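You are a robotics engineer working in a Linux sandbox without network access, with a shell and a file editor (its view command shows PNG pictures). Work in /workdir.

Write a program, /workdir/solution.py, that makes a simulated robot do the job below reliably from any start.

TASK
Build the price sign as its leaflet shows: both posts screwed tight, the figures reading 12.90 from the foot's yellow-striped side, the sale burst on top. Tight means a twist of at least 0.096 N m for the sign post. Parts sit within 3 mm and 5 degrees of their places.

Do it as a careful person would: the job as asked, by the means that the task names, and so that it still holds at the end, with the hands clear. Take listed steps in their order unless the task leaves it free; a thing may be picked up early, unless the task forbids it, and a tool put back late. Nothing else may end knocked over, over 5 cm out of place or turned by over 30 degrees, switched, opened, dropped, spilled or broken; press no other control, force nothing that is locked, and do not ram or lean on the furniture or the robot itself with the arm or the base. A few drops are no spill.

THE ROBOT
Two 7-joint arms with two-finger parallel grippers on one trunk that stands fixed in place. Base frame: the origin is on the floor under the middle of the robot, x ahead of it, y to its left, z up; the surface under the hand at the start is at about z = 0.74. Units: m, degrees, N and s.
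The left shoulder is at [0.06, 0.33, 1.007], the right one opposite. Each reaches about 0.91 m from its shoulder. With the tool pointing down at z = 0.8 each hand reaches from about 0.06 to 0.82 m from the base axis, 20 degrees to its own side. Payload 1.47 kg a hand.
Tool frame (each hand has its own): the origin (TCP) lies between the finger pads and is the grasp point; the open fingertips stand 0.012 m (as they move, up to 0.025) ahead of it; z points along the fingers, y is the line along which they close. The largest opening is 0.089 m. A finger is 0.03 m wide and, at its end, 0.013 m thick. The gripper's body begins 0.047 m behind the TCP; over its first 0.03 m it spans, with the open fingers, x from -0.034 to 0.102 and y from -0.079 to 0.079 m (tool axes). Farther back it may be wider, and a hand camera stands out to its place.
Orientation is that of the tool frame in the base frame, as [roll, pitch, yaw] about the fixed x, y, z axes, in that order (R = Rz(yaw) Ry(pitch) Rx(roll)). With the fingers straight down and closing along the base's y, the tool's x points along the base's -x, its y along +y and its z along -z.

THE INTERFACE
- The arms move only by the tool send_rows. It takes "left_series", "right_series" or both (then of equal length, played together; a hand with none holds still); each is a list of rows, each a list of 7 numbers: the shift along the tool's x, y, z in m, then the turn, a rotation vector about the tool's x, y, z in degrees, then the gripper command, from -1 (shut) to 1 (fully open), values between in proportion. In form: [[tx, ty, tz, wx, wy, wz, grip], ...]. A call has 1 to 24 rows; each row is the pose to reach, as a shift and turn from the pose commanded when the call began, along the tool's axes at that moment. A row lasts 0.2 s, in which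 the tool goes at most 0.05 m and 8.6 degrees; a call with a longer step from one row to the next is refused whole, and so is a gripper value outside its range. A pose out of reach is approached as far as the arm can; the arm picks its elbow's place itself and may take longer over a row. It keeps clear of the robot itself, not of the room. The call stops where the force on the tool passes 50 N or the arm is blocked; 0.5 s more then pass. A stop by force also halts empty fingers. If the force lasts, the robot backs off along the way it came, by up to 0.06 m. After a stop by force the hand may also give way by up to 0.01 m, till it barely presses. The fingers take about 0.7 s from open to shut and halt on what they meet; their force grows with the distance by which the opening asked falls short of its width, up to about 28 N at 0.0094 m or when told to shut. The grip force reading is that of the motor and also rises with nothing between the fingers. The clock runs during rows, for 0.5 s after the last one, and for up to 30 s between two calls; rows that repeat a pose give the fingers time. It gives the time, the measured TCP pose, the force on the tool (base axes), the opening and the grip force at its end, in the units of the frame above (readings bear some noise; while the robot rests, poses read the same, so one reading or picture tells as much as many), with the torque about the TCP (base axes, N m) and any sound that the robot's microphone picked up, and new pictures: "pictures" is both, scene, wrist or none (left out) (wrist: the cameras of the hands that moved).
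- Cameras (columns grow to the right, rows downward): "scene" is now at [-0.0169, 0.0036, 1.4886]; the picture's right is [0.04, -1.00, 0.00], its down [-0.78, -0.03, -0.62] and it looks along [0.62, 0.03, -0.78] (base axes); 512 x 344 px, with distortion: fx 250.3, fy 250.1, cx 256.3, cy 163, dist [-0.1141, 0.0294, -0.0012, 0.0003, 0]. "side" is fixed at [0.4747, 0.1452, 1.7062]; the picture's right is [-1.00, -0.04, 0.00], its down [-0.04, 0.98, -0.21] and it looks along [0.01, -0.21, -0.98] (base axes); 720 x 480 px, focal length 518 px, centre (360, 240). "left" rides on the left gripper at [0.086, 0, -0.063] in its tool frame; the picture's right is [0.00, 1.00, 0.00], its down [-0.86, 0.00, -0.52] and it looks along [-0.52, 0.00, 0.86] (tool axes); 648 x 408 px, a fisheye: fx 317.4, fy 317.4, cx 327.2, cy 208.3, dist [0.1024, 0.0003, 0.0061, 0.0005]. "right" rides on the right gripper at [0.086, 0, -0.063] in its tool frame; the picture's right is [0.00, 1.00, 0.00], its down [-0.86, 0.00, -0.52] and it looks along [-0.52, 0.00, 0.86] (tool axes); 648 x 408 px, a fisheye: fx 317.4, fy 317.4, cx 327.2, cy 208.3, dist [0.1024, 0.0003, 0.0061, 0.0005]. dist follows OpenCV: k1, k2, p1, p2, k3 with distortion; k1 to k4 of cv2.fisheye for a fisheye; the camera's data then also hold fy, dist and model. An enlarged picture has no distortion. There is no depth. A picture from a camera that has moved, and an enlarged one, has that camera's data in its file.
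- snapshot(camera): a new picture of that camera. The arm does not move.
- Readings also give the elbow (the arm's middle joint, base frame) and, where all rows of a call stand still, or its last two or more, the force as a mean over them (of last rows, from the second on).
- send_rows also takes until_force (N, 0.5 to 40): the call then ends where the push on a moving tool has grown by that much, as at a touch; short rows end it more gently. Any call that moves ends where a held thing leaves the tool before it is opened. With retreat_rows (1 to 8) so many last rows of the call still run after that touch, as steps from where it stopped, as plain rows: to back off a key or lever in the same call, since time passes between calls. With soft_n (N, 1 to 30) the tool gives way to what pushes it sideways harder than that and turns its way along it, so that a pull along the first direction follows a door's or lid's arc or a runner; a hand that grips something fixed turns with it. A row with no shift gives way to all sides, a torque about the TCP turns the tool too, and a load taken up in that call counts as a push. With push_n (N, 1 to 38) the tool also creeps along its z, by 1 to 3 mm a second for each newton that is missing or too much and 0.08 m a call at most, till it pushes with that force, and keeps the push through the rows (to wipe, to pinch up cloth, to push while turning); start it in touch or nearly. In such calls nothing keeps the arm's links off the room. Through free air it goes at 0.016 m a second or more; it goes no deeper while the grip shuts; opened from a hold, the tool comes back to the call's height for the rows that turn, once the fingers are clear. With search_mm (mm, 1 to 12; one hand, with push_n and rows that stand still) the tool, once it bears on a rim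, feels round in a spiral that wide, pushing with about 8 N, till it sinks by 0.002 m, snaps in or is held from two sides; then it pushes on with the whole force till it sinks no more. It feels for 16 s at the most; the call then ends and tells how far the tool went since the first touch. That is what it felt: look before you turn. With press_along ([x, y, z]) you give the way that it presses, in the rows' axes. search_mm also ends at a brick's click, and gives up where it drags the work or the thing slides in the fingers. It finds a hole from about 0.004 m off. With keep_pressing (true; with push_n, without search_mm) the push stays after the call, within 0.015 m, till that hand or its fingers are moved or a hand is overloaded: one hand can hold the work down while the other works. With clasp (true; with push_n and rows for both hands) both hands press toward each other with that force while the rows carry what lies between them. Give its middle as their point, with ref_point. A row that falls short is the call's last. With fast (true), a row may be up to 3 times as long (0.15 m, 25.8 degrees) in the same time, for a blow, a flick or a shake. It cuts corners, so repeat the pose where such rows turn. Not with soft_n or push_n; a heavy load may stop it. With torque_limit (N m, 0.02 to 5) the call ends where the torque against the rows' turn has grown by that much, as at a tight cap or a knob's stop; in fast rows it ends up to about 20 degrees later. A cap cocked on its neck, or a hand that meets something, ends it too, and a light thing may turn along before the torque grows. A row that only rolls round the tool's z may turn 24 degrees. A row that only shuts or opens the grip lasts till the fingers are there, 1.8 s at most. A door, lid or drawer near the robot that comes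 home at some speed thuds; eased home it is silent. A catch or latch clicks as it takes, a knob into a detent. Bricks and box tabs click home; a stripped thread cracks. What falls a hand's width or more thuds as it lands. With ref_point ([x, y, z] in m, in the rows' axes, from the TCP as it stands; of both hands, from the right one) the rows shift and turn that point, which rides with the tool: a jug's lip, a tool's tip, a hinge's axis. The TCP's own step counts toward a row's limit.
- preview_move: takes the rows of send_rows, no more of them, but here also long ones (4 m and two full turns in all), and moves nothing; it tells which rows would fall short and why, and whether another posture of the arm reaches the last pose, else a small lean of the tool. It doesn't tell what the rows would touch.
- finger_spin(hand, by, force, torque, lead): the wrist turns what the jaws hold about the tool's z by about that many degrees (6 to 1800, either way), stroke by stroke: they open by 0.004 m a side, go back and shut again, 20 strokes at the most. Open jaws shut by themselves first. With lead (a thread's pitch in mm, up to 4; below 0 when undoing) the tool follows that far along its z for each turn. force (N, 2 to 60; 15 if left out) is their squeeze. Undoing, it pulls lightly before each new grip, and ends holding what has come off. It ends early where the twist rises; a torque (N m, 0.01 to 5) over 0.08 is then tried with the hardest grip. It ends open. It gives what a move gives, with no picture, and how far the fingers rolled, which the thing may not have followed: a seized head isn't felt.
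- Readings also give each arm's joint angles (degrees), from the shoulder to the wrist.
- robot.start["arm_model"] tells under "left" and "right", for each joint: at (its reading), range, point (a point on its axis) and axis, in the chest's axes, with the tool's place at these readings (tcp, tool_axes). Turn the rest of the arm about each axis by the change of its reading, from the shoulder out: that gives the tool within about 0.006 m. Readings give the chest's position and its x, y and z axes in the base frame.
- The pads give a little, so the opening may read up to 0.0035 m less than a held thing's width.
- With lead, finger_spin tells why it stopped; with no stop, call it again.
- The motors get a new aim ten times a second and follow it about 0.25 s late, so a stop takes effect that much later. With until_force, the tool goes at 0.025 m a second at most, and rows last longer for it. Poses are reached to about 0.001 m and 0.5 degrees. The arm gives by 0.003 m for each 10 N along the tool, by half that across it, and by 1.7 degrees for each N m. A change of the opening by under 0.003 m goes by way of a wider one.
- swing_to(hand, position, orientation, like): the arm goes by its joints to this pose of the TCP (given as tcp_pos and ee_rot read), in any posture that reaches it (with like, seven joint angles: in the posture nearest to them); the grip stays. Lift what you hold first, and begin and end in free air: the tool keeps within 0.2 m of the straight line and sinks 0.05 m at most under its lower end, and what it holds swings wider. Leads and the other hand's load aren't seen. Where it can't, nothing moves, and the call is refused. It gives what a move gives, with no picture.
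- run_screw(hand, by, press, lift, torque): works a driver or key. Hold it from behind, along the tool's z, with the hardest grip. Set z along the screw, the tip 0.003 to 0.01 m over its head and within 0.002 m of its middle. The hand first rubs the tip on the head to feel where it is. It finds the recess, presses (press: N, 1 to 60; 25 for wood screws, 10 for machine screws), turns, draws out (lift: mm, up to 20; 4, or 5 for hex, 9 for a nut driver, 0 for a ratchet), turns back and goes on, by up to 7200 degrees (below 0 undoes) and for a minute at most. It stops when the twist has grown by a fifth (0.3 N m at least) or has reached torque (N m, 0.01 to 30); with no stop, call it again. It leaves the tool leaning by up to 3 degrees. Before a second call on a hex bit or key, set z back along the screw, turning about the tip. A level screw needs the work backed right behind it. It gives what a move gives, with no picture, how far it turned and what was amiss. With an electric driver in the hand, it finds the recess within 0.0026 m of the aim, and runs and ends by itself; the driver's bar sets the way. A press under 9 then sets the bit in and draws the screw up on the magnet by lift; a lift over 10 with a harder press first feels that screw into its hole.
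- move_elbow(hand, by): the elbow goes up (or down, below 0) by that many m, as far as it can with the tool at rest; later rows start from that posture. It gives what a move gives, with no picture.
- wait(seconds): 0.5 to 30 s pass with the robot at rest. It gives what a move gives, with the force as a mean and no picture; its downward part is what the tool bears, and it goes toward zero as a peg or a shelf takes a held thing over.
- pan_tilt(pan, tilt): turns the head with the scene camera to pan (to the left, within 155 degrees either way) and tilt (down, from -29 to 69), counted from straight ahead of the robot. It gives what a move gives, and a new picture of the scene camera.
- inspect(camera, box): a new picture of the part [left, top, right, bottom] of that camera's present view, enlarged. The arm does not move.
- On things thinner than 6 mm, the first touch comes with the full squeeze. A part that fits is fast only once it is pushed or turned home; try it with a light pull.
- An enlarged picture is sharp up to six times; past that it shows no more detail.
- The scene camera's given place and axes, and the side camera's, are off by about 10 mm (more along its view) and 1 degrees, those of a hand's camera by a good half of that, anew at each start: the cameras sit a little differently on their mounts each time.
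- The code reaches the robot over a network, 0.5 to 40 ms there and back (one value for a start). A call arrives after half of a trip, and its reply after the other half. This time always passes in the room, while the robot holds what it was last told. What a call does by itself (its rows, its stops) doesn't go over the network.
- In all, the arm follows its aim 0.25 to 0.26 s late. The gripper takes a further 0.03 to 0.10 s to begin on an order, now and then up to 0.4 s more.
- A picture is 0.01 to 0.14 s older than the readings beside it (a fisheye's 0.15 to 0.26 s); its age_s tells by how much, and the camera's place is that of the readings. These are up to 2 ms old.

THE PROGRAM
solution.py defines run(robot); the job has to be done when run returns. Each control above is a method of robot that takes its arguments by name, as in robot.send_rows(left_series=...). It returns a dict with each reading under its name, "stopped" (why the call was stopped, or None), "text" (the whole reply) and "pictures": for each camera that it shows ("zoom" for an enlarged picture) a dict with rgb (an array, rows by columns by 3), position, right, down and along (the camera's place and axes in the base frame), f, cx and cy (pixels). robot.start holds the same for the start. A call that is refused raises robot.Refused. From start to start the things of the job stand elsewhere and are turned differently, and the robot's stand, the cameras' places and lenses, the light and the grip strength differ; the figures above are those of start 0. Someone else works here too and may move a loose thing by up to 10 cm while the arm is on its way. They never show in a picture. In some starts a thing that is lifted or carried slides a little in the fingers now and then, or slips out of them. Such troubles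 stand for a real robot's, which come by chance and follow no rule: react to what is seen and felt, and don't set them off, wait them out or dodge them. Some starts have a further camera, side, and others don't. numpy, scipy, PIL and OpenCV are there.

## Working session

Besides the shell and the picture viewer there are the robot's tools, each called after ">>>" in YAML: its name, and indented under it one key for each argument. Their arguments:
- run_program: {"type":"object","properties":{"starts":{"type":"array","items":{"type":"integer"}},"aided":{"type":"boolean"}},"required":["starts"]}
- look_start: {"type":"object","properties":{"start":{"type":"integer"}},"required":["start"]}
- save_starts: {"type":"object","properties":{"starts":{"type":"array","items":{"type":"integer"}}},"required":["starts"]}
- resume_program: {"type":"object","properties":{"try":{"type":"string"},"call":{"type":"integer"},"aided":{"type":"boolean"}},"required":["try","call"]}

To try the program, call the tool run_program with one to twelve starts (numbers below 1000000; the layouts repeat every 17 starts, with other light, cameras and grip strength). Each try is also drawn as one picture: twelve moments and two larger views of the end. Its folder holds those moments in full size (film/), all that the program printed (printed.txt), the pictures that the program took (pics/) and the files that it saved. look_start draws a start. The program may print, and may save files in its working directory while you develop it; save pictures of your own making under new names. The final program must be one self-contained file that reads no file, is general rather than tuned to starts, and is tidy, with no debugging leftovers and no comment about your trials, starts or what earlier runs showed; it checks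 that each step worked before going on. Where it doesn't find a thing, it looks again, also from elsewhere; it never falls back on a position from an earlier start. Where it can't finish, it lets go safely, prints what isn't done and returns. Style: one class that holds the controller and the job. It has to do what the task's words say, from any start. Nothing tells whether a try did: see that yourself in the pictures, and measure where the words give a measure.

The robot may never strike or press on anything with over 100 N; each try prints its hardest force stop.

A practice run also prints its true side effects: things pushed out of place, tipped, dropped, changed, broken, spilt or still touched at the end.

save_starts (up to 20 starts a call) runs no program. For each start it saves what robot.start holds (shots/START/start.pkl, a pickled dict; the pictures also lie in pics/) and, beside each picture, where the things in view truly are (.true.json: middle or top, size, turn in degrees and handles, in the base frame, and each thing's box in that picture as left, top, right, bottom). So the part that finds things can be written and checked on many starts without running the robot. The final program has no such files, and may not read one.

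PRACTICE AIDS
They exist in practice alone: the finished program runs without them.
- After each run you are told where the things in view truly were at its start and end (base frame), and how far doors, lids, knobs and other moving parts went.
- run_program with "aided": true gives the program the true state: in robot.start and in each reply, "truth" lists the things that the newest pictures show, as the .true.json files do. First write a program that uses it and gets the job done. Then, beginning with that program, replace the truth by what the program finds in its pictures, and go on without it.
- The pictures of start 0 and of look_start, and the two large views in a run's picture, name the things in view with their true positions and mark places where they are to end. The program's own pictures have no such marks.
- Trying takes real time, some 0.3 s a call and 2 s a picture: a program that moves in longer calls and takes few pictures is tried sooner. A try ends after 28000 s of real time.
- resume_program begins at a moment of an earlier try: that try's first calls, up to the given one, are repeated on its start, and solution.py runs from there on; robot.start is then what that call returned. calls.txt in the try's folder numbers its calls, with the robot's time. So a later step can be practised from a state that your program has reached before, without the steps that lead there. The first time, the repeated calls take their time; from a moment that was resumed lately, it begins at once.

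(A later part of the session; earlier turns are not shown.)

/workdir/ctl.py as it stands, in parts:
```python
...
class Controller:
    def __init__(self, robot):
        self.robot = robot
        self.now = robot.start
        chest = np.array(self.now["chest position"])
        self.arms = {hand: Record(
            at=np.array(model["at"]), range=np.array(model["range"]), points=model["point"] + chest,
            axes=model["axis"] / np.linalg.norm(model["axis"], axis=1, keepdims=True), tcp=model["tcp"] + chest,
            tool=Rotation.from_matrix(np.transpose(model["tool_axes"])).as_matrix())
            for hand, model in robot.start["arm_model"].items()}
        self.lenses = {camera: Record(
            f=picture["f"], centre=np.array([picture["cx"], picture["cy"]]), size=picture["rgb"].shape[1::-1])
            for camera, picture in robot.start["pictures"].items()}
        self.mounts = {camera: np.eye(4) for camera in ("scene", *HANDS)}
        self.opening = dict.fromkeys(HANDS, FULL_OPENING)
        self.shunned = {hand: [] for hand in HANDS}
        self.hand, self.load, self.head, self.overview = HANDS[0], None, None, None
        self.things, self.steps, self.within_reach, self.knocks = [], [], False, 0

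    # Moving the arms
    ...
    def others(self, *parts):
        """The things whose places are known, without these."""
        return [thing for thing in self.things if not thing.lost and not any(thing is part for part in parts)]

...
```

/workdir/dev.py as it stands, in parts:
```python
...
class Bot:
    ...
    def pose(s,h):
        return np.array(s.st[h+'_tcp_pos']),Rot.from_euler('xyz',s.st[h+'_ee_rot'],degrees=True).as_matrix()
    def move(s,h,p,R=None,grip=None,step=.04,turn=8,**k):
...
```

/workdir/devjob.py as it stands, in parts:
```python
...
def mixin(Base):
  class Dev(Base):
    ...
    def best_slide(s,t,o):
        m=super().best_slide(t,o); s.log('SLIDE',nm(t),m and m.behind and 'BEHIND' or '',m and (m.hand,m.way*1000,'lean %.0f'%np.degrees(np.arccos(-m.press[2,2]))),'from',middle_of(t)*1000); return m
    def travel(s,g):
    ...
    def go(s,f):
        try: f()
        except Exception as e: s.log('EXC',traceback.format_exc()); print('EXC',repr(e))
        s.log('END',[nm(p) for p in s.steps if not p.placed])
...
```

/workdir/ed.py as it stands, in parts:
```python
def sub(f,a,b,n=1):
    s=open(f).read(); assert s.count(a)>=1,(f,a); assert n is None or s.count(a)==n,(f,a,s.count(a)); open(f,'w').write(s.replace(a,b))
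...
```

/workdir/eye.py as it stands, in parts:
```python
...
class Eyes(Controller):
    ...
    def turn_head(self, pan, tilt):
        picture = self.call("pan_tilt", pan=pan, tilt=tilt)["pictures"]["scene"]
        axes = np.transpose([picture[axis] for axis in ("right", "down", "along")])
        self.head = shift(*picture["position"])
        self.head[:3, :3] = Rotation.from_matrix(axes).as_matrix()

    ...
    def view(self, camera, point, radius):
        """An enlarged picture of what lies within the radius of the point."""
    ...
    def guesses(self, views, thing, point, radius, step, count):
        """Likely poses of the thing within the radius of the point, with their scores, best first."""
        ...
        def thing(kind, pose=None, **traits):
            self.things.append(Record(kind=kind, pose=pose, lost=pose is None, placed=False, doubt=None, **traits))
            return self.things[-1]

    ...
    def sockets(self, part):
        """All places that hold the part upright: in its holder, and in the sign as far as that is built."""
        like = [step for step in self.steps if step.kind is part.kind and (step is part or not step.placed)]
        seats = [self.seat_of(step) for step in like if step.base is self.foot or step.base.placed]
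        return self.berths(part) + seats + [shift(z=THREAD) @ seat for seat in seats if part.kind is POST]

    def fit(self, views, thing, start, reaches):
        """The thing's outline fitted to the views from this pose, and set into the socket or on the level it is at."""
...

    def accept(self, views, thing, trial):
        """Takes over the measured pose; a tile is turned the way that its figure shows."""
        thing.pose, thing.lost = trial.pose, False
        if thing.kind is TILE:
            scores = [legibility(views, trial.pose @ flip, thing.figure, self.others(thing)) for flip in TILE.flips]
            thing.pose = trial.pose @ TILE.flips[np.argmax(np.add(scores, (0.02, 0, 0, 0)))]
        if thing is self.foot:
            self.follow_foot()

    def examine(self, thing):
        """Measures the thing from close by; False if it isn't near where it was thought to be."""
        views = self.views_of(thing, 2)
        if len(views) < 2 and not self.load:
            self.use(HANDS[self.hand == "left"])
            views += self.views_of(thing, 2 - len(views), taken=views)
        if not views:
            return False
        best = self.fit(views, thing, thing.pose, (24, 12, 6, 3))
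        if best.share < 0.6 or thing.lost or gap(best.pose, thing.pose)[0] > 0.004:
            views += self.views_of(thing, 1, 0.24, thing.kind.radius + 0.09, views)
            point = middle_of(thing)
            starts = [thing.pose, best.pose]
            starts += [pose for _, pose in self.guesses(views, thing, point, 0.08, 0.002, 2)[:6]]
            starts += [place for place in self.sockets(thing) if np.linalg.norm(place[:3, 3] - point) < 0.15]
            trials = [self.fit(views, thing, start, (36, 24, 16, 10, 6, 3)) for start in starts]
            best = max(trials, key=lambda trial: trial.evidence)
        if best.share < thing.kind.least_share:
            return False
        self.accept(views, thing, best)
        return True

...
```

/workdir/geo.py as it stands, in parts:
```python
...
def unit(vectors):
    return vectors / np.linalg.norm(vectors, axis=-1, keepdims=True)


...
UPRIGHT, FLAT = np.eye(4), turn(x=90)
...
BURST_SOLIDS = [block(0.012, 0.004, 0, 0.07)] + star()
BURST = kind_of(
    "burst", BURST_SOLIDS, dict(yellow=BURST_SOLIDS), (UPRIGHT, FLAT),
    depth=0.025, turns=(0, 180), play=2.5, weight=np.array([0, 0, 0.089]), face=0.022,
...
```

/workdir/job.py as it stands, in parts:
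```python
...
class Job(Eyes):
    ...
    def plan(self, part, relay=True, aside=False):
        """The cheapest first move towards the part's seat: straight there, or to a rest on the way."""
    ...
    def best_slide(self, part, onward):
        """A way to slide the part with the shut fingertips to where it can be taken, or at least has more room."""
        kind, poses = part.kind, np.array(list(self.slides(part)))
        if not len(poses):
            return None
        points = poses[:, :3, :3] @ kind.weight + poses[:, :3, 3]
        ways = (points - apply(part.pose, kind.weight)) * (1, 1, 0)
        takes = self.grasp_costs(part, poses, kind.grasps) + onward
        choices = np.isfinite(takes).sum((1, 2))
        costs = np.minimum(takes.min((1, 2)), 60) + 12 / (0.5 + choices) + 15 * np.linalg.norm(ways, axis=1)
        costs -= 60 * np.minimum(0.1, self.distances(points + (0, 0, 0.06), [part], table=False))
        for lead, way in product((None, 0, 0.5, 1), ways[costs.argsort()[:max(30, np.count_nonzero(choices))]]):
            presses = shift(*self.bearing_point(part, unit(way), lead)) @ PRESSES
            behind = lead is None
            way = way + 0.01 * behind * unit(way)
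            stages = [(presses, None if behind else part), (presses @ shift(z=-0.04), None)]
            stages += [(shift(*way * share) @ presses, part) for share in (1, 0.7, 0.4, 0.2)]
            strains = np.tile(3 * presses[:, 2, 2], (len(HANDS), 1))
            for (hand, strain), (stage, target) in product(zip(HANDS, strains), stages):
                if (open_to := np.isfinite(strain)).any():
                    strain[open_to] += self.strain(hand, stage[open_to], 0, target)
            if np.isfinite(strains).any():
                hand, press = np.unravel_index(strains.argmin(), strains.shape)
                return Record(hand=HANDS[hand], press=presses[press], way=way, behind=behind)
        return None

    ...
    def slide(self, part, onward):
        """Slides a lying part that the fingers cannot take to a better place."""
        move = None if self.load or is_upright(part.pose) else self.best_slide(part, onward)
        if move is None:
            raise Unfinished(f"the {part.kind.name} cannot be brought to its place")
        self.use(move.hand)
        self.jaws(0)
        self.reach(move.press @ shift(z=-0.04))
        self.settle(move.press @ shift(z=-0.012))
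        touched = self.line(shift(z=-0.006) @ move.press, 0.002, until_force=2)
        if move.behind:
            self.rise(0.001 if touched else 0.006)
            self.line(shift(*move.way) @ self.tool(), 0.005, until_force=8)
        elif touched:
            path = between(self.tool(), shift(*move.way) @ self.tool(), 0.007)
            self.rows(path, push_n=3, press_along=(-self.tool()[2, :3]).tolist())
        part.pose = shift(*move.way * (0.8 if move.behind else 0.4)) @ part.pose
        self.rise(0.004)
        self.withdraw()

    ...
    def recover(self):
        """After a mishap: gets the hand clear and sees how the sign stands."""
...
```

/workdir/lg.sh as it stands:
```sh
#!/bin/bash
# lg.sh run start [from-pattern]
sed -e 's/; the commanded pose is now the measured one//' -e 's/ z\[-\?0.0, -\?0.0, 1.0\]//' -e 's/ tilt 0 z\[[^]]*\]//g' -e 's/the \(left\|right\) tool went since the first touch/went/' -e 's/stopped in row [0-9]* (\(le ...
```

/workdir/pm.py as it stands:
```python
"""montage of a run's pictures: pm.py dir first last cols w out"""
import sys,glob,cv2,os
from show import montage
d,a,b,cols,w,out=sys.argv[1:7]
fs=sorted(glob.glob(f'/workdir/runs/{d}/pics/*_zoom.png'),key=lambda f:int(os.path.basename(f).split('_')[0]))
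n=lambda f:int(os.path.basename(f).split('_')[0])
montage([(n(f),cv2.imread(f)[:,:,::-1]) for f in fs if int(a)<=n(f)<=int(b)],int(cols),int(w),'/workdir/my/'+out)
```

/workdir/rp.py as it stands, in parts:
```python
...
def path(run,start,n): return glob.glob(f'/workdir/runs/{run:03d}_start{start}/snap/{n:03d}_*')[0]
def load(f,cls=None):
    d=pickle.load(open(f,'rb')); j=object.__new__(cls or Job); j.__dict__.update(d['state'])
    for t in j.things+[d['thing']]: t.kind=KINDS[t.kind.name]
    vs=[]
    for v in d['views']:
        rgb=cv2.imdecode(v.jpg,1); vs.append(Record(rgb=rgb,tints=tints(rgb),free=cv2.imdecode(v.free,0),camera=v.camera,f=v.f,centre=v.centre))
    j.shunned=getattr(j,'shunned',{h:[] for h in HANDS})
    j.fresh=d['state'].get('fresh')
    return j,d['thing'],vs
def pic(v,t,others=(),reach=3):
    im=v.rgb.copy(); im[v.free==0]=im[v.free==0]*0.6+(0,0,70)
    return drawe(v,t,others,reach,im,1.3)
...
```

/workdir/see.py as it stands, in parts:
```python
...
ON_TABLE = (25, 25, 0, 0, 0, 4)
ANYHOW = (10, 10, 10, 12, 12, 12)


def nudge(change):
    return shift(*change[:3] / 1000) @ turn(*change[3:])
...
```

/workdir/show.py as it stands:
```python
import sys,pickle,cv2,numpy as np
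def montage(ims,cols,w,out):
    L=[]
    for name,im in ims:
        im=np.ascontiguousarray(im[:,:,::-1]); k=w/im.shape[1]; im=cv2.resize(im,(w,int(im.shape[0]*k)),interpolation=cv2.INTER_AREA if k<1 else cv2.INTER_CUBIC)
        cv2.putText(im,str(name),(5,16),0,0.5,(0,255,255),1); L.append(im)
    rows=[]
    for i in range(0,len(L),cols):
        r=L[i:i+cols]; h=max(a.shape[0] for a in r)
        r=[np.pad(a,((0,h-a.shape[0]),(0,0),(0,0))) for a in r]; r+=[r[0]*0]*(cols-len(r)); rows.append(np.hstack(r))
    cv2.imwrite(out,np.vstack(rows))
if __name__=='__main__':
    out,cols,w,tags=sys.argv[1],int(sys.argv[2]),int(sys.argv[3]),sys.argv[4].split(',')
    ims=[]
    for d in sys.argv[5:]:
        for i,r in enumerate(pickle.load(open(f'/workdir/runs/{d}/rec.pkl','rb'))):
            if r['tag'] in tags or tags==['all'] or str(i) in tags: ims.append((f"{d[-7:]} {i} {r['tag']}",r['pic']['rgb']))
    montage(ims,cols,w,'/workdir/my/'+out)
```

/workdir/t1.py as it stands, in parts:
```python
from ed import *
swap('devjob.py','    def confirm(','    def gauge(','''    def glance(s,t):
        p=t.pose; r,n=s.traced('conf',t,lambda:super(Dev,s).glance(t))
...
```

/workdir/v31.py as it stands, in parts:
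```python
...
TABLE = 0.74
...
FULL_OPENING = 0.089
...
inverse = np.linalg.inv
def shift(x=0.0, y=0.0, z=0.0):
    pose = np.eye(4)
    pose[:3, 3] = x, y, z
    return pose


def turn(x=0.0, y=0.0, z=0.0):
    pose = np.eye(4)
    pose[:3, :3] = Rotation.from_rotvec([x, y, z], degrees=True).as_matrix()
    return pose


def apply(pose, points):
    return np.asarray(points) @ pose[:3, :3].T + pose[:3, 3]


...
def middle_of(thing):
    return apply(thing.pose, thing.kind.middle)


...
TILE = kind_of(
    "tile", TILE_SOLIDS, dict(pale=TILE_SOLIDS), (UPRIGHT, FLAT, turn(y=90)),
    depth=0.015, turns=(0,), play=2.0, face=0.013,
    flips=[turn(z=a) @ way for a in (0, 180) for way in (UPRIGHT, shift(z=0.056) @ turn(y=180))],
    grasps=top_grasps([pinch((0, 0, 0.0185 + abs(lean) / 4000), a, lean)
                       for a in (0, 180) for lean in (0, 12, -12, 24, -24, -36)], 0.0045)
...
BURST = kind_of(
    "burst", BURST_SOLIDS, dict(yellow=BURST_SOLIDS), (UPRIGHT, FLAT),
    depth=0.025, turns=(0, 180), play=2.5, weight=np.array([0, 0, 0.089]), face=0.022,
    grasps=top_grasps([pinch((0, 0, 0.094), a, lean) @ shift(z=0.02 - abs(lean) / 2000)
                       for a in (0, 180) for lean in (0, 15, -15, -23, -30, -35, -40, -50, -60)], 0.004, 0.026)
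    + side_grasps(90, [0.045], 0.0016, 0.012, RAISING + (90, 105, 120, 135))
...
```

View /workdir/my/a.png

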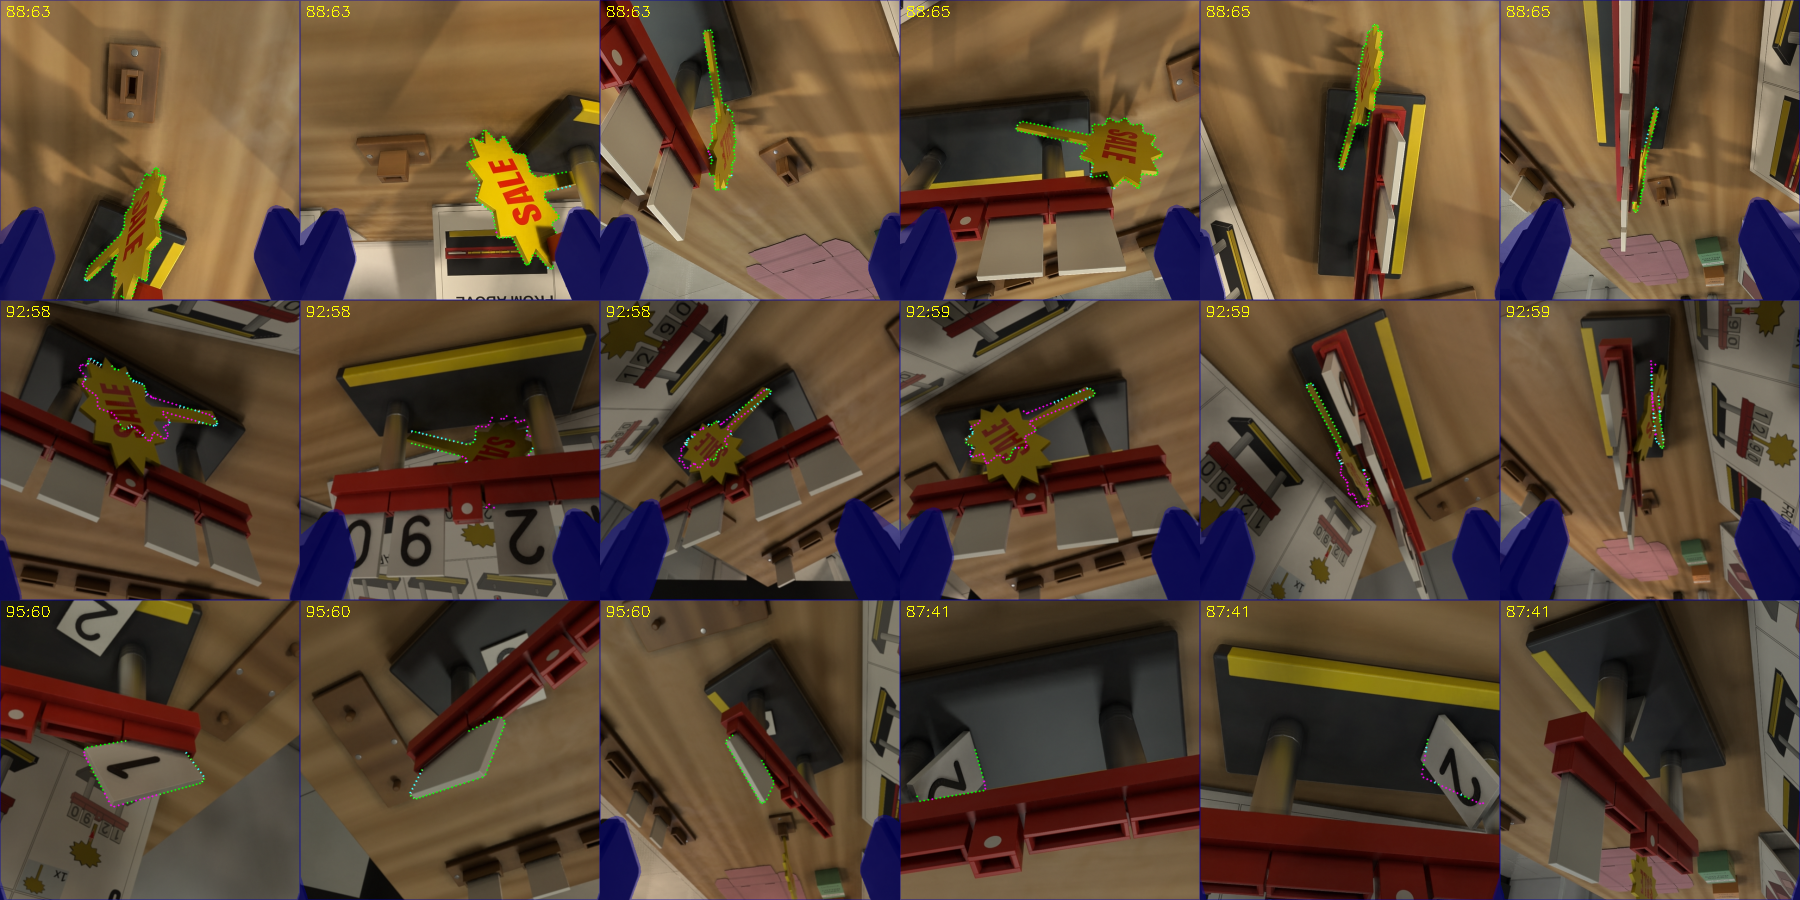

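```bash
cd /workdir && cat > t12.py <<'EOF'
from feas import *
R=(36,24,16,10,6,3)
def redo(j,t,views):
    point=middle_of(t); best=j.fit(views[:2],t,t.pose,(24,12,6,3))
    starts=[t.pose,best.pose]+[p for _,p in j.guesses(views,t,point,0.08,0.002,2)[:6]]
    starts+=[p for p in j.sockets(t) if np.linalg.norm(p[:3,3]-point)<.15]
    trials=[j.fit(views,t,s,R) for s in starts]
    best=max(trials,key=lambda x:x.evidence)
    m=shift(*t.kind.middle)
    for k in range(3):
        if best.share>.8: break
        turns=[turn(*v) for v in np.vstack([25*np.eye(3),-25*np.eye(3),[(0,90,0)]])]
        starts=[best.pose@m@w@inverse(m) for w in turns]+[shift(z=z)@best.pose for z in (.015,)]
        tr=[j.fit(views,t,s,R) for s in starts]; print('   ',[round(x.evidence) for x in tr],'vs',round(best.share,2),round(best.evidence))
        best=max([best]+tr,key=lambda x:x.evidence)
    return best
w=turn(y=68); BURST.attitudes.append(shift(*-apply(w,BURST.middle)[:2],-apply(w,BURST.corners)[:,2].min())@w)
ims=[]
for r,s,n in ((30,92,58),(30,92,59),(30,95,60),(30,87,41)):
    j,t,vs=load(path(r,s,n),J); t0=time.time(); b=redo(j,t,vs)
    print(r,s,n,nm(t),len(vs),'share %.2f ev %.0f'%(b.share,b.evidence),pz(b.pose),Dev.vs(j,t,b.pose),'%.0fs'%(time.time()-t0))
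    ims+=[(f'{s}:{n}',pic(v,b,j.others(t))) for v in vs[:3]]
    t.pose=b.pose; t.lost=False; m=j.plan(t); print('   plan',m.cost, 'slide', np.isinf(m.cost) and bool(j.best_slide(t,m.onward)))
montage(ims,6,300,'/workdir/my/a.png')
EOF
python t12.py
```

```text
    [-19, -22, -17, 183, -14, 182, -22, 183] vs 0.3 -13
30 92 58 burst 3 share 0.94 ev 183 [715.5  62.8 762.2] yaw 89.7 z[-0.82, -0.34, 0.46] | err [ 0.365 -0.221  0.561] -0.3 tilt 63 z[0.715, 0.868] 3s
   plan inf slide False
    [-12, -2, -20, 187, 34, 22, 4, 6] vs 0.37 7
30 92 59 burst 3 share 0.95 ev 187 [715.6  63.2 762. ] yaw 89.6 z[-0.82, -0.34, 0.46] | err [0.347 0.007 0.463] -0.4 tilt 63 z[0.715, 0.868] 3s
   plan inf slide False
    [-29, 23, -1, -7, -4, 23, 75, -1] vs 0.58 24
30 95 60 tile1 3 share 0.85 ev 75 [571.8  77.4 884.4] yaw 152.8 z[0.88, -0.01, -0.48] | err [-0.19   0.25  -0.131] 179.8 tilt 61 z[0.842, 0.9] 1s
   plan 10.913878938439773 slide False
    [-5, -1, 2, 2, 7, 13, 1, -4] vs 0.54 12
    [9, -7, 16, -1, -2, -10, 10, 14] vs 0.57 13
    [14, -4, 17, -11, 0, -3, 10, 12] vs 0.64 16
30 87 41 tile2 3 share 0.62 ev 17 [572.8 169.4 753.9] yaw 100.2 z[0.37, 0.15, 0.92] | err [-6.461  2.093 -3.42 ] 50.2 tilt 23 z[0.757, 0.81] <<<<< 2s
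   plan inf slide True
```

```bash
cd /workdir && cat > e3.py <<'EOF'
from ed import *
sub('geo.py','dict(yellow=BURST_SOLIDS), (UPRIGHT, FLAT),','dict(yellow=BURST_SOLIDS), (UPRIGHT, FLAT, turn(y=68)),')
sub('eye.py','''            trials = [self.fit(views, thing, start, (36, 24, 16, 10, 6, 3)) for start in starts]
            best = max(trials, key=lambda trial: trial.evidence)
''','''            best = self.best_fit(views, thing, starts)
            if best.share < 0.7 and thing.kind.grasps:
                pivot = shift(*thing.kind.middle)
                tipped = [best.pose @ pivot @ tip @ inverse(pivot) for tip in TIPS]
                best = max(best, self.best_fit(views, thing, tipped), key=lambda trial: trial.evidence)
''')
sub('eye.py','''    def accept(self''','''    def best_fit(self, views, thing, starts):
        trials = [self.fit(views, thing, start, (36, 24, 16, 10, 6, 3)) for start in starts]
        return max(trials, key=lambda trial: trial.evidence)

    def accept(self''')
sub('see.py','''ANYHOW = (10, 10, 10, 12, 12, 12)
''','''ANYHOW = (10, 10, 10, 12, 12, 12)
# The turns from which an outline is fitted again if it fits poorly.
TIPS = [turn(*axis * angle) for axis in np.eye(3) for angle in (-25, 25)] + [turn(y=90)]
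''')
sub('job.py','''        for lead, way in product((None, 0, 0.5, 1), ways[costs.argsort()[:max(30, np.count_nonzero(choices))]]):
''','''        futile = [move for move in self.past_slides if np.linalg.norm(move.start - middle_of(part)) < 0.006]
        for lead, way in product((None, 0, 0.5, 1), ways[costs.argsort()[:max(30, np.count_nonzero(choices))]]):
            if any(move.lead == lead and unit(move.way) @ unit(way) > 0.9 for move in futile):
                continue
''')
sub('job.py','''            behind = lead is None
            way = way + 0.01 * behind * unit(way)
            stages = [(presses, None if behind else part), (presses @ shift(z=-0.04), None)]
''','''            way = way + 0.01 * (lead is None) * unit(way)
            stages = [(presses, None if lead is None else part), (presses @ shift(z=-0.04), None)]
''')
sub('job.py','way=way, behind=behind)','way=way, lead=lead, start=middle_of(part))')
sub('job.py','''        if move.behind:
''','''        self.past_slides.append(move)
        if move.lead is None:
''')
sub('job.py','(0.8 if move.behind else 0.4)','(0.8 if move.lead is None else 0.4)')
sub('ctl.py','''        self.things, self.steps, self.within_reach, self.knocks = [], [], False, 0
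''','''        self.things, self.steps, self.past_slides = [], [], []
        self.within_reach, self.knocks = False, 0
''')
sub('devjob.py',"m and m.behind and 'BEHIND' or ''","m and ('lead',m.lead)")
sub('rp.py',"    j.fresh=","    j.past_slides=getattr(j,'past_slides',[])\n    j.fresh=")
EOF
PYTHONPATH=. python e3.py; ls runs/032_start1010/snap | tr '\n' ' '; ./lg.sh 32 1010 170 | grep -v "route (" | sed -n 45,80p; cat runs/031_start1010/printed.txt; wc -l runs/031_start1010/calls.txt; sed -n 330,480p runs/031_start1010/calls.txt | awk '{printf "%s:%s ",$1,substr($4,1,3)}'
```

```text
001_cal_foot.pkl 002_cal_foot.pkl 003_exam_pairofposts.pkl 004_exam_burstinitsstand.pkl 005_rack_rowoftiles.pkl 006_conf_foot.pkl 007_exam_foot.pkl 008_exam_post.pkl 009_conf_foot.pkl 010_exam_post.pkl 011_exam_post.pkl 012_conf_foot.pkl 013_exam_post.pkl 014_exam_rail.pkl 015_conf_rail.pkl 016_exam_foot.pkl 017_exam_rail.pkl 018_conf_rail.pkl 019_conf_foot.pkl 020_gauge_rail.pkl 021_exam_rail.pkl 022_exam_tile1.pkl 023_conf_foot.pkl 024_conf_rail.pkl 025_gauge_tile1.pkl 026_exam_tile1.pkl 027_exam_tile2.pkl 028_conf_foot.pkl 029_conf_rail.pkl 030_gauge_tile2.pkl 031_exam_tile2.pkl 032_exam_tile9.pkl 033_conf_foot.pkl 034_conf_rail.pkl 035_gauge_tile9.pkl 036_exam_tile9.pkl 515 c289 [50] touch 26.4 above aim
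515 c289 [50] lower rail True off [-0.2 0. 1.4]
528 c299 [50] exam 21 rail l True 2 share 0.97 [647.3 93.7 827. ] yaw -58.8 | err [-0.4 0.6 -0.5] 0.2
528 c299 [50] PLACED rail
537 c305 [51] exam 22 tile1 l True 2 share 0.95 [483.3 -77.1 748. ] yaw -45.0 | err [-0.4 0.7 0. ] 0.0
537 c305 [52] TAKE tile1 left cost 0.0 final firm lean 0
558 c319 [52] conf 23 foot None share 0.98 moved 0.3 0.0 | err [ 0.3 -0.1 0.5] -0.1
558 c320 [52] conf 24 rail None share 0.98 moved 0.3 0.2 | err [-0.3 0.3 -0.5] 0.1
558 c321 [52] gauge 25 tile1 True share 0.78 [-0.1 -0. 0.3] [-0. 0. 0.] | err [ 0.2 -0. 0.1] -0.1 tilt 1 z[0.886, 0.942]
566 c327 [52] touch 25.7 above aim
566 c327 [52] lower tile1 True off [0.2 1.4 0.7]
581 c338 [53] exam 26 tile1 l True 2 share 0.61 [607.4 160.9 842. ] yaw -58.9 z[-0.0, -0.01, 1.0] | err [-0.2 -0.3 0. ] 0.1
581 c338 [53] PLACED tile1
592 c344 [54] exam 27 tile2 l True 2 share 0.94 [ 625.4 -219.5 748. ] yaw -45.0 | err [-0.1 0.7 -0. ] 0.0
592 c344 [54] TAKE tile2 left cost 0.8 final firm lean 24
618 c361 [54] conf 28 foot None share 0.98 moved 0.4 0.0 | err [0.7 0. 0.5] -0.0
618 c362 [54] conf 29 rail None share 0.96 moved 0.5 0.1 | err [ 0.4 0.5 -0.5] -0.1
618 c363 [54] gauge 30 tile2 True share 0.70 [-0.2 -0. 0.8] [-0. 0. 0.] | err [ 0.4 -0.6 0.6] 0.3
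625 c369 [54] touch 32.9 above aim
626 c370 [54] touch 32.4 above aim
626 c370 [54] lower tile2 True off [ 0.2 -0.3 7.4]
640 c380 [55] exam 31 tile2 l True 2 share 0.67 [629. 122.9 842. ] yaw -59.1 | err [0.1 0.1 0. ] 0.9
640 c380 [55] PLACED tile2
646 c386 [56] exam 32 tile9 l True 2 share 0.84 [435.9 -30.1 748. ] yaw -45.0 | err [-0. -0.1 0. ] 0.0
646 c386 [56] TAKE tile9 left cost 0.0 final firm lean 0
668 c403 [57] conf 33 foot None share 0.98 moved 1.2 0.0 | err [-0.5 0.1 0.5] -0.0
668 c404 [57] conf 34 rail None share 0.93 moved 0.6 0.0 | err [-1.1 -0.1 -0.5] 0.0
668 c405 [57] gauge 35 tile9 True share 0.70 [-0.1 0. 0.7] [0. 0. 0.] | err [-0.4 0.1 0.6] -0.2
679 c413 [57] touch 26.2 above aim
679 c413 [57] lower tile9 True off [ 0.3 -0.1 1.2]
693 c423 [57] exam 36 tile9 l True 2 share 0.78 [664.6 65.7 842. ] yaw -59.0 z[-0.0, 0.07, 1.0] | err [ 0.3 -0.1 -0.1] 0.0 tilt 3 z[0.842, 0.898]
693 c423 [57] PLACED tile9
698 c425 [57] END ['tile0', 'burst']
Not done, because the parts do not stay in their places. Still to be fitted: tile 1, tile 2, tile 9, tile 0, burst.
2217 runs/031_start1010/calls.txt
330:sen 331:sen 332:sen 333:sen 334:sen 335:sen 336:sen 337:swi 338:sen 339:sen 340:ins 341:swi 342:sen 343:ins 344:swi 345:sen 346:ins 347:sen 348:swi 349:sen 350:ins 351:sen 352:swi 353:sen 354:sen 355:ins 356:swi 357:sen 358:ins 359:swi 360:sen 361:ins 362:swi 363:sen 364:ins 365:swi 366:sen 367:ins 368:swi 369:sen 370:ins 371:swi 372:sen 373:ins 374:swi 375:sen 376:ins 377:sen 378:swi 379:sen 380:sen 381:sen 382:sen 383:sen 384:sen 385:sen 386:sen 387:sen 388:sen 389:swi 390:sen 391:sen 392:ins 393:ins 394:ins 395:sen 396:sen 397:sen 398:sen 399:sen 400:sen 401:sen 402:sen 403:sen 404:swi 405:sen 406:sen 407:ins 408:swi 409:sen 410:ins 411:swi 412:sen 413:ins 414:sen 415:swi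 416:sen 417:ins 418:sen 419:swi 420:sen 421:sen 422:ins 423:swi 424:sen 425:ins 426:swi 427:sen 428:ins 429:swi 430:sen 431:ins 432:swi 433:sen 434:ins 435:swi 436:sen 437:ins 438:swi 439:sen 440:ins 441:swi 442:sen 443:ins 444:swi 445:sen 446:ins 447:sen 448:swi 449:sen 450:ins 451:sen 452:sen 453:sen 454:sen 455:sen 456:sen 457:sen 458:sen 459:sen 460:swi 461:sen 462:swi 463:sen 464:sen 465:ins 466:sen 467:swi 468:sen 469:sen 470:ins 471:sen 472:swi 473:sen 474:sen 475:ins 476:sen 477:sen 478:sen 479:sen 480:sen 
```

```bash
cd /workdir && python pm.py 031_start1010 425 1020 8 230 a.png
```

```text
(no output)
```

View /workdir/my/a.png

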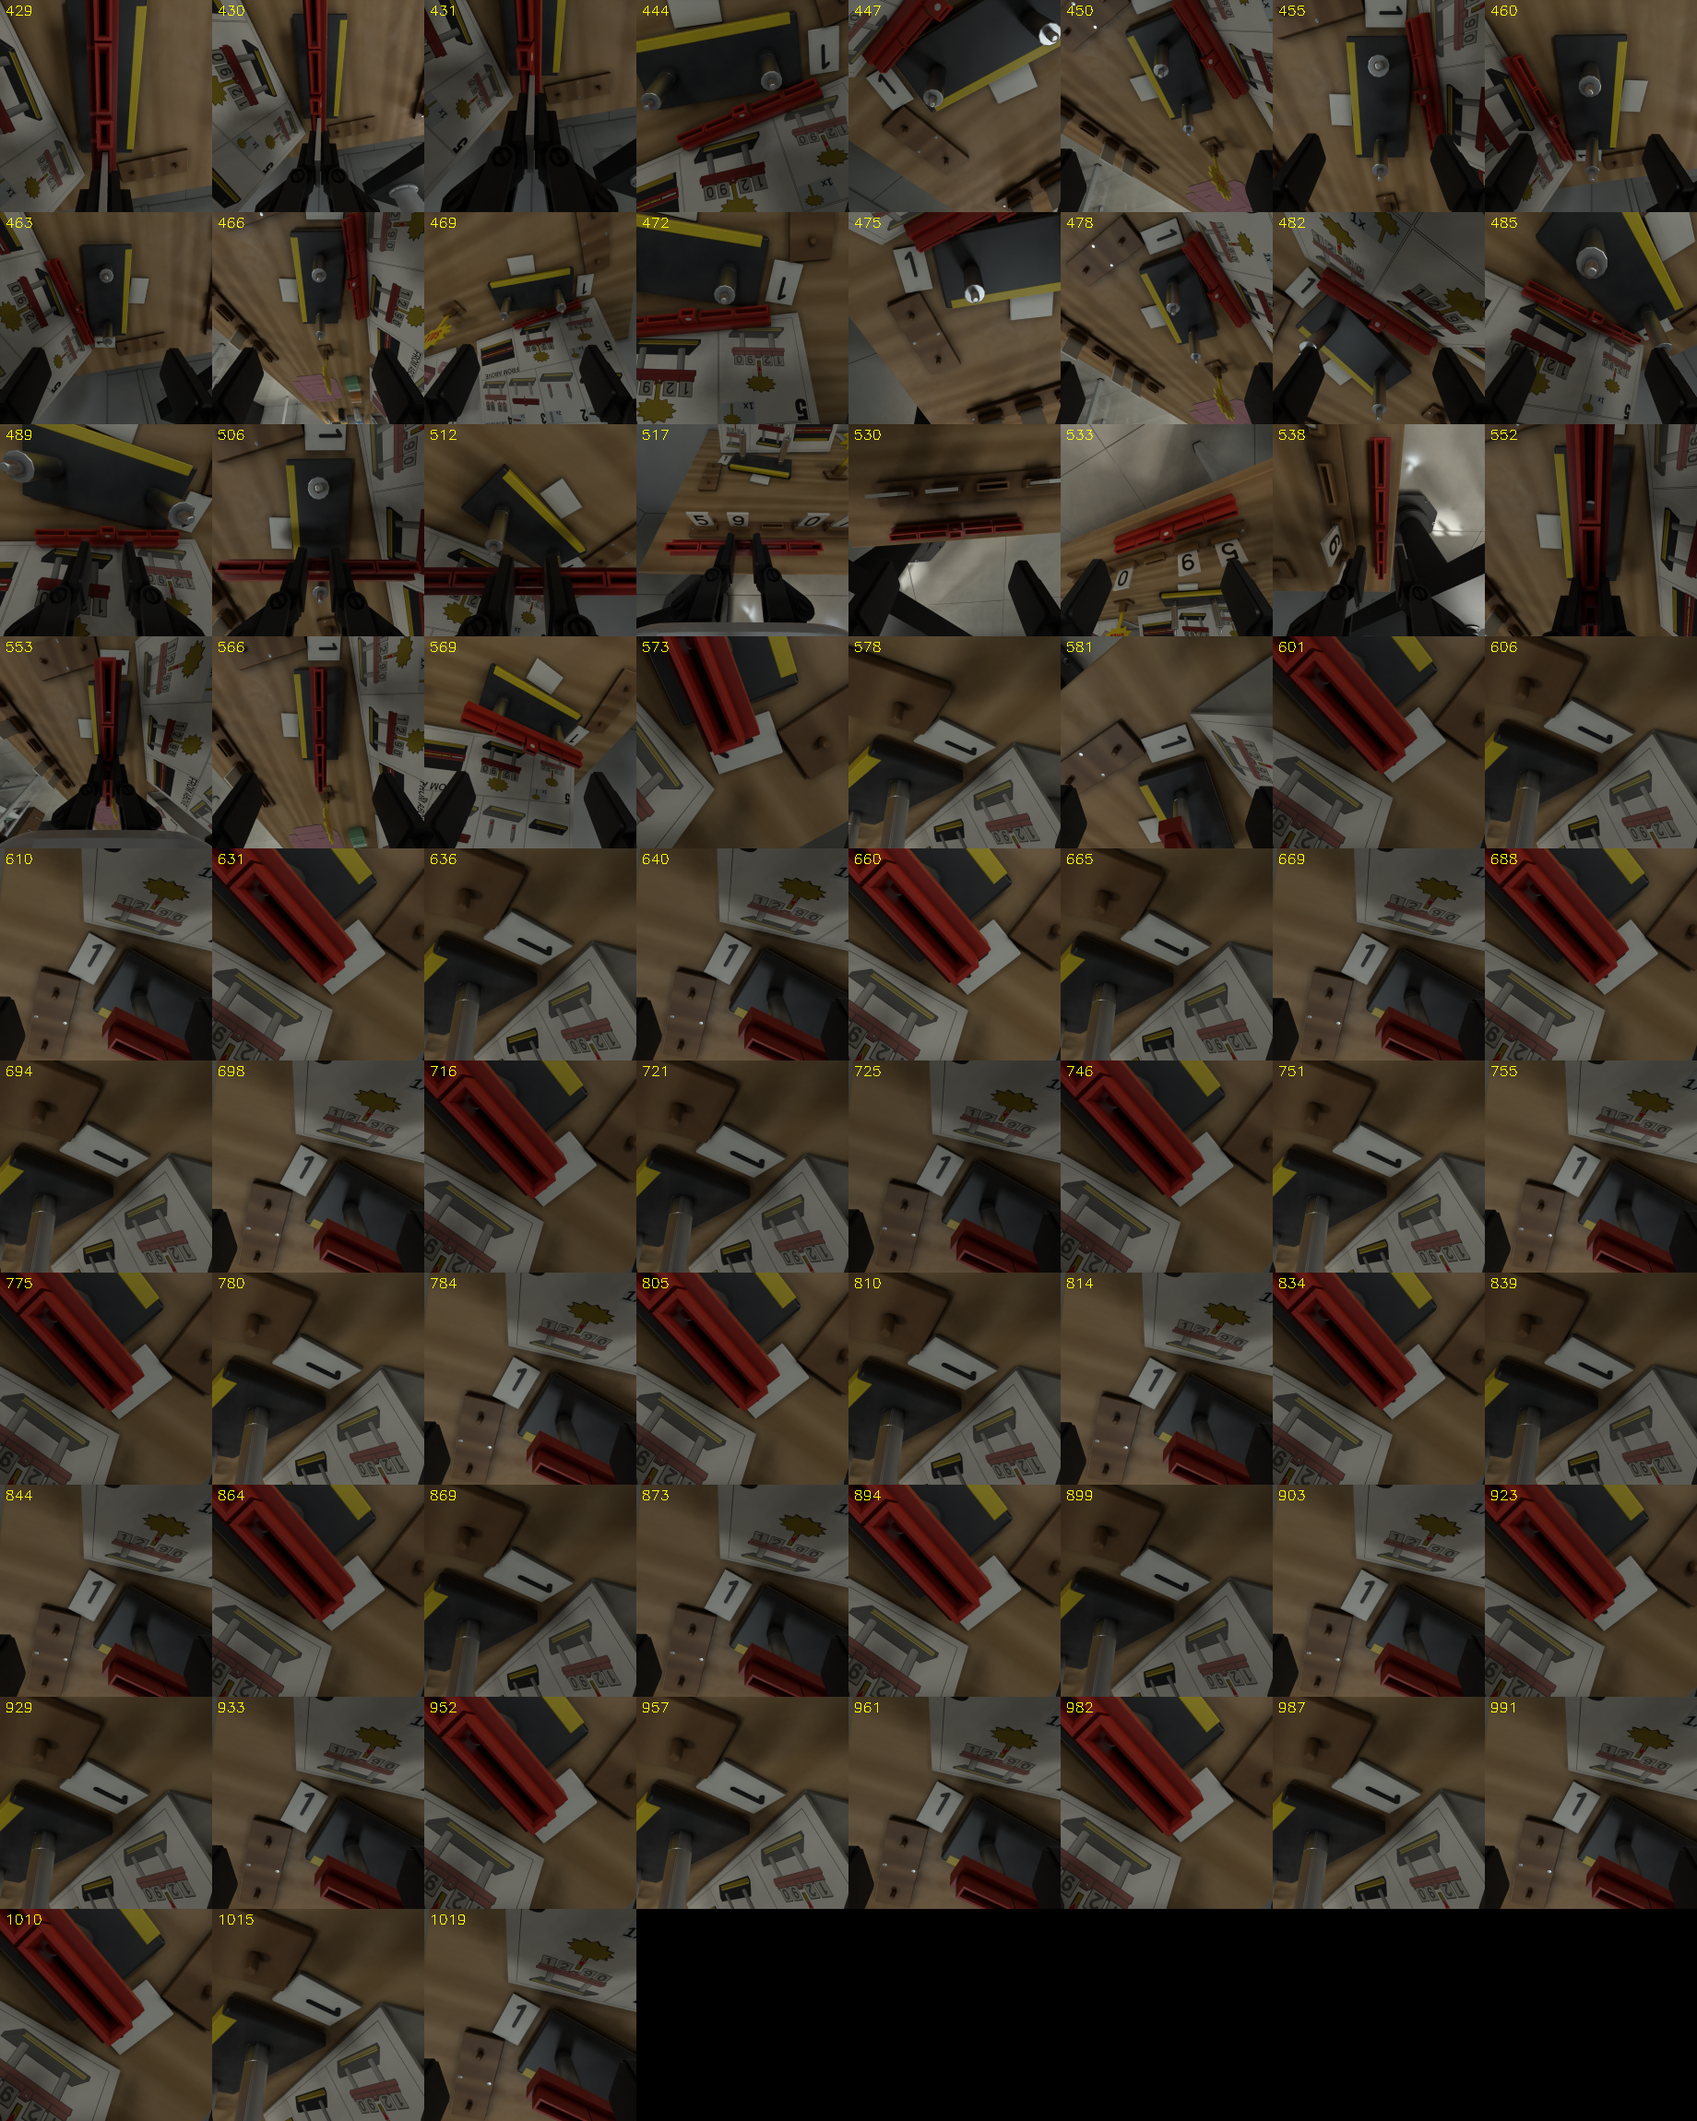

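```bash
cd /workdir && cat > res.py <<'EOF'
"""practice harness: goes on from a saved state"""
from rp import *
def resumed(robot,run,start,n,prep=None,limit=None):
    class Res(Dev):
        def get_ready(s):
            s.turn_head(0,48); s.overview=s.view('scene',(0.55,0,TABLE),0.6)
            if prep: prep(s)
        def lay_out(s): pass
        def work(s):
            if limit and limit(s): return True
            return super().work()
    j,t,_=load(path(run,start,n),Res)
    j.robot=robot; j.now=robot.start; j.f=open('log.txt','w'); j.fresh=[]; j.lastviews=[]; j.ncall=0; j.nsnap=0
    if j.load and not hasattr(j.load,'first'): j.load.first=j.load.grasp
    j.go(j.run)
EOF
cat > solution.py <<'EOF'
import sys; sys.path.insert(0,'/workdir')
from res import *
def run(robot):
    def prep(s): s.opening['left']=FULL_OPENING
    resumed(robot,32,1010,31,prep,lambda s:s.tiles['2'].placed)
EOF
python -c "import res"; sed -n 560,660p runs/031_start1010/calls.txt | awk '{printf "%s:%s ",$1,substr($4,1,3)}'
```

```text
560:sen 561:ins 562:sen 563:swi 564:sen 565:ins 566:sen 567:sen 568:swi 569:sen 570:sen 571:sen 572:sen 573:sen 574:sen 575:sen 576:sen 577:sen 578:sen 579:sen 580:sen 581:swi 582:sen 583:sen 584:sen 585:ins 586:sen 587:swi 588:sen 589:sen 590:ins 591:sen 592:swi 593:sen 594:ins 595:sen 596:sen 597:swi 598:sen 599:sen 600:sen 601:sen 602:sen 603:sen 604:sen 605:sen 606:sen 607:sen 608:sen 609:swi 610:sen 611:sen 612:sen 613:ins 614:sen 615:swi 616:sen 617:sen 618:ins 619:sen 620:swi 621:sen 622:ins 623:sen 624:sen 625:swi 626:sen 627:sen 628:sen 629:sen 630:sen 631:sen 632:sen 633:sen 634:sen 635:sen 636:sen 637:swi 638:sen 639:sen 640:sen 641:ins 642:sen 643:swi 644:sen 645:sen 646:ins 647:sen 648:swi 649:sen 650:ins 651:sen 652:sen 653:swi 654:sen 655:sen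 656:sen 657:sen 658:sen 659:sen 660:sen 
```

>>> resume_program:
  try: "031_start1010"
  call: 370
  aided: true

```text
start 1010: the program ran to its end; ended at 726 s after 81 calls; force stops 0; side effects: none; picture: runs/033_start1010/film.png
truly, at the start (base frame, m): sign foot middle [0.676, 0.051, 0.754], turned -60.0 degrees; figure rail middle [0.551, -0.017, 0.759], turned -57.0 degrees; figure one tile middle [0.483, -0.078, 0.776], turned -45.0 degrees; figure two tile middle [0.625, -0.22, 0.776], turned -45.0 degrees; figure nine tile middle [0.436, -0.03, 0.776], turned -45.0 degrees; figure zero tile middle [0.53, -0.125, 0.776], turned -45.0 degrees; sale burst middle [0.784, -0.099, 0.812], turned -45.0 degrees; sign post middle [0.472, 0.139, 0.789], turned -45.0 degrees; sign post middle [0.528, 0.196, 0.789], turned -45.0 degrees; figure seven tile middle [0.578, -0.172, 0.776], turned -45.0 degrees; figure five tile middle [0.388, 0.017, 0.776], turned -45.0 degrees
truly, at the end (base frame, m): sign foot middle [0.648, 0.094, 0.754], turned -59.0 degrees; figure rail middle [0.648, 0.094, 0.847], turned -59.0 degrees; figure one tile middle [0.608, 0.161, 0.87], turned -59.0 degrees; figure two tile middle [0.63, 0.123, 0.87], turned -59.0 degrees; figure nine tile middle [0.436, -0.03, 0.776], turned -45.0 degrees; figure zero tile middle [0.53, -0.125, 0.776], turned -45.0 degrees; sale burst middle [0.784, -0.099, 0.812], turned -45.0 degrees; sign post middle [0.679, 0.043, 0.799], turned -110.0 degrees; sign post middle [0.617, 0.145, 0.799], turned -113.0 degrees
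truly, parts that move: pink tray left inner wall turns from 90 (shut) to 0 (open) degrees: 0 at the start, 0 to 0 on the way, 0 at the end; pink tray left wall top turns from 90 (shut) to 0 (open) degrees: 0 at the start, 0 to 0 on the way, 0 at the end; pink tray left front ear turns from 90 (shut) to 0 (open) degrees: 0 at the start, 0 to 0 on the way, 0 at the end; pink tray left outer wall turns from 90 (shut) to 0 (open) degrees: 0 at the start, 0 to 0 on the way, 0 at the end; pink tray left back ear turns from 90 (shut) to 0 (open) degrees: 0 at the start, 0 to 0 on the way, 0 at the end
The sign is built.
```

```bash
cd /workdir; ./lg.sh 33 1010 200 | grep -v "route ("; cat > solution.py <<'EOF'
import sys; sys.path.insert(0,'/workdir')
from res import *
def run(robot):
    def prep(s):
        s.opening['left']=FULL_OPENING
        s.tiles['1'].pose=shift(.6,.207,TABLE)@turn(z=-59)@TILE.attitudes[1]; s.tiles['1'].lost=True; s.tiles['1'].placed=False
        s.tiles['2'].pose=shift(.58,.09,TABLE)@turn(z=-59)@TILE.attitudes[1]; s.tiles['2'].lost=True
        s.recover()
    resumed(robot,32,1010,26,prep,lambda s:s.tiles['2'].placed or s.ncall>700)
EOF
```

```text
647 c11 [3] exam 1 tile2 l False 3 share 0.02 [630.2 123.1 842. ] yaw -59.1 | err [-291.766 180.554 94. ] -14.1 <<<<<
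655 c33 [7] likely tile2 [(0.74, [638, -225, 768]), (0.55, [720, 364, 742])]
673 c42 [9] exam 2 tile2 l True 3 share 0.96 [ 625.2 -220.2 748. ] yaw -45.0 | err [0.297 0.104 0.002] 0.0
673 c42 [9] TAKE tile2 left cost 0.8 final firm lean 24
696 c58 [10] conf 3 foot None share 0.98 moved 0.4 0.3 | err [-0.025 -0.488 0.5 ] 0.3
696 c59 [10] conf 4 rail None share 0.96 moved 0.4 0.3 | err [ 0.54 -0.808 -0.5 ] -0.0
696 c60 [10] gauge 5 tile2 True share 0.64 [ 0.06 0. -0.881] [ 0. -0.006 -0. ] | err [-0.393 -0.445 -1.337] 0.1
707 c68 [10] touch 24.0 above aim
707 c68 [10] lower tile2 True off [-0.53 -0.191 -1.02 ]
722 c79 [11] exam 6 tile2 l True 2 share 0.65 [629.8 122.7 842. ] yaw -59.0 z[-0.0, -0.01, 1.0] | err [ 0.151 -0.031 0. ] -0.0
722 c79 [11] PLACED tile2
726 c81 [11] END ['tile9', 'tile0', 'burst']
```

>>> resume_program:
  try: "031_start1010"
  call: 594
  aided: true

```text
start 1010: the program ran to its end; ended at 2012 s after 715 calls; force stops 0; side effects: none; picture: runs/034_start1010/film.png
truly, at the start (base frame, m): sign foot middle [0.676, 0.051, 0.754], turned -60.0 degrees; figure rail middle [0.551, -0.017, 0.759], turned -57.0 degrees; figure one tile middle [0.483, -0.078, 0.776], turned -45.0 degrees; figure two tile middle [0.625, -0.22, 0.776], turned -45.0 degrees; figure nine tile middle [0.436, -0.03, 0.776], turned -45.0 degrees; figure zero tile middle [0.53, -0.125, 0.776], turned -45.0 degrees; sale burst middle [0.784, -0.099, 0.812], turned -45.0 degrees; sign post middle [0.472, 0.139, 0.789], turned -45.0 degrees; sign post middle [0.528, 0.196, 0.789], turned -45.0 degrees; figure seven tile middle [0.578, -0.172, 0.776], turned -45.0 degrees; figure five tile middle [0.388, 0.017, 0.776], turned -45.0 degrees
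truly, at the end (base frame, m): sign foot middle [0.633, 0.102, 0.754], turned -61.0 degrees; figure rail middle [0.633, 0.103, 0.847], turned 120.0 degrees; figure one tile middle [0.588, 0.053, 0.753], turned 151.0 degrees; figure two tile middle [0.68, -0.199, 0.742], turned 15.0 degrees; figure nine tile middle [0.436, -0.03, 0.776], turned -45.0 degrees; figure zero tile middle [0.53, -0.125, 0.776], turned -45.0 degrees; sale burst middle [0.784, -0.099, 0.812], turned -45.0 degrees; sign post middle [0.662, 0.05, 0.799], turned -112.0 degrees; sign post middle [0.604, 0.154, 0.799], turned -115.0 degrees
truly, parts that move: pink tray left inner wall turns from 90 (shut) to 0 (open) degrees: 0 at the start, 0 to 0 on the way, 0 at the end; pink tray left wall top turns from 90 (shut) to 0 (open) degrees: 0 at the start, 0 to 0 on the way, 0 at the end; pink tray left outer wall turns from 90 (shut) to 0 (open) degrees: 0 at the start, 0 to 0 on the way, 0 at the end; pink tray left front ear turns from 90 (shut) to 0 (open) degrees: 0 at the start, 0 to 0 on the way, 0 at the end; pink tray left back ear turns from 90 (shut) to 0 (open) degrees: 0 at the start, 0 to 0 on the way, 0 at the end; pink tray front wall turns from 90 (shut) to 0 (open) degrees: 0 at the start, 0 to 0 on the way, 0 at the end
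The sign is built.
```

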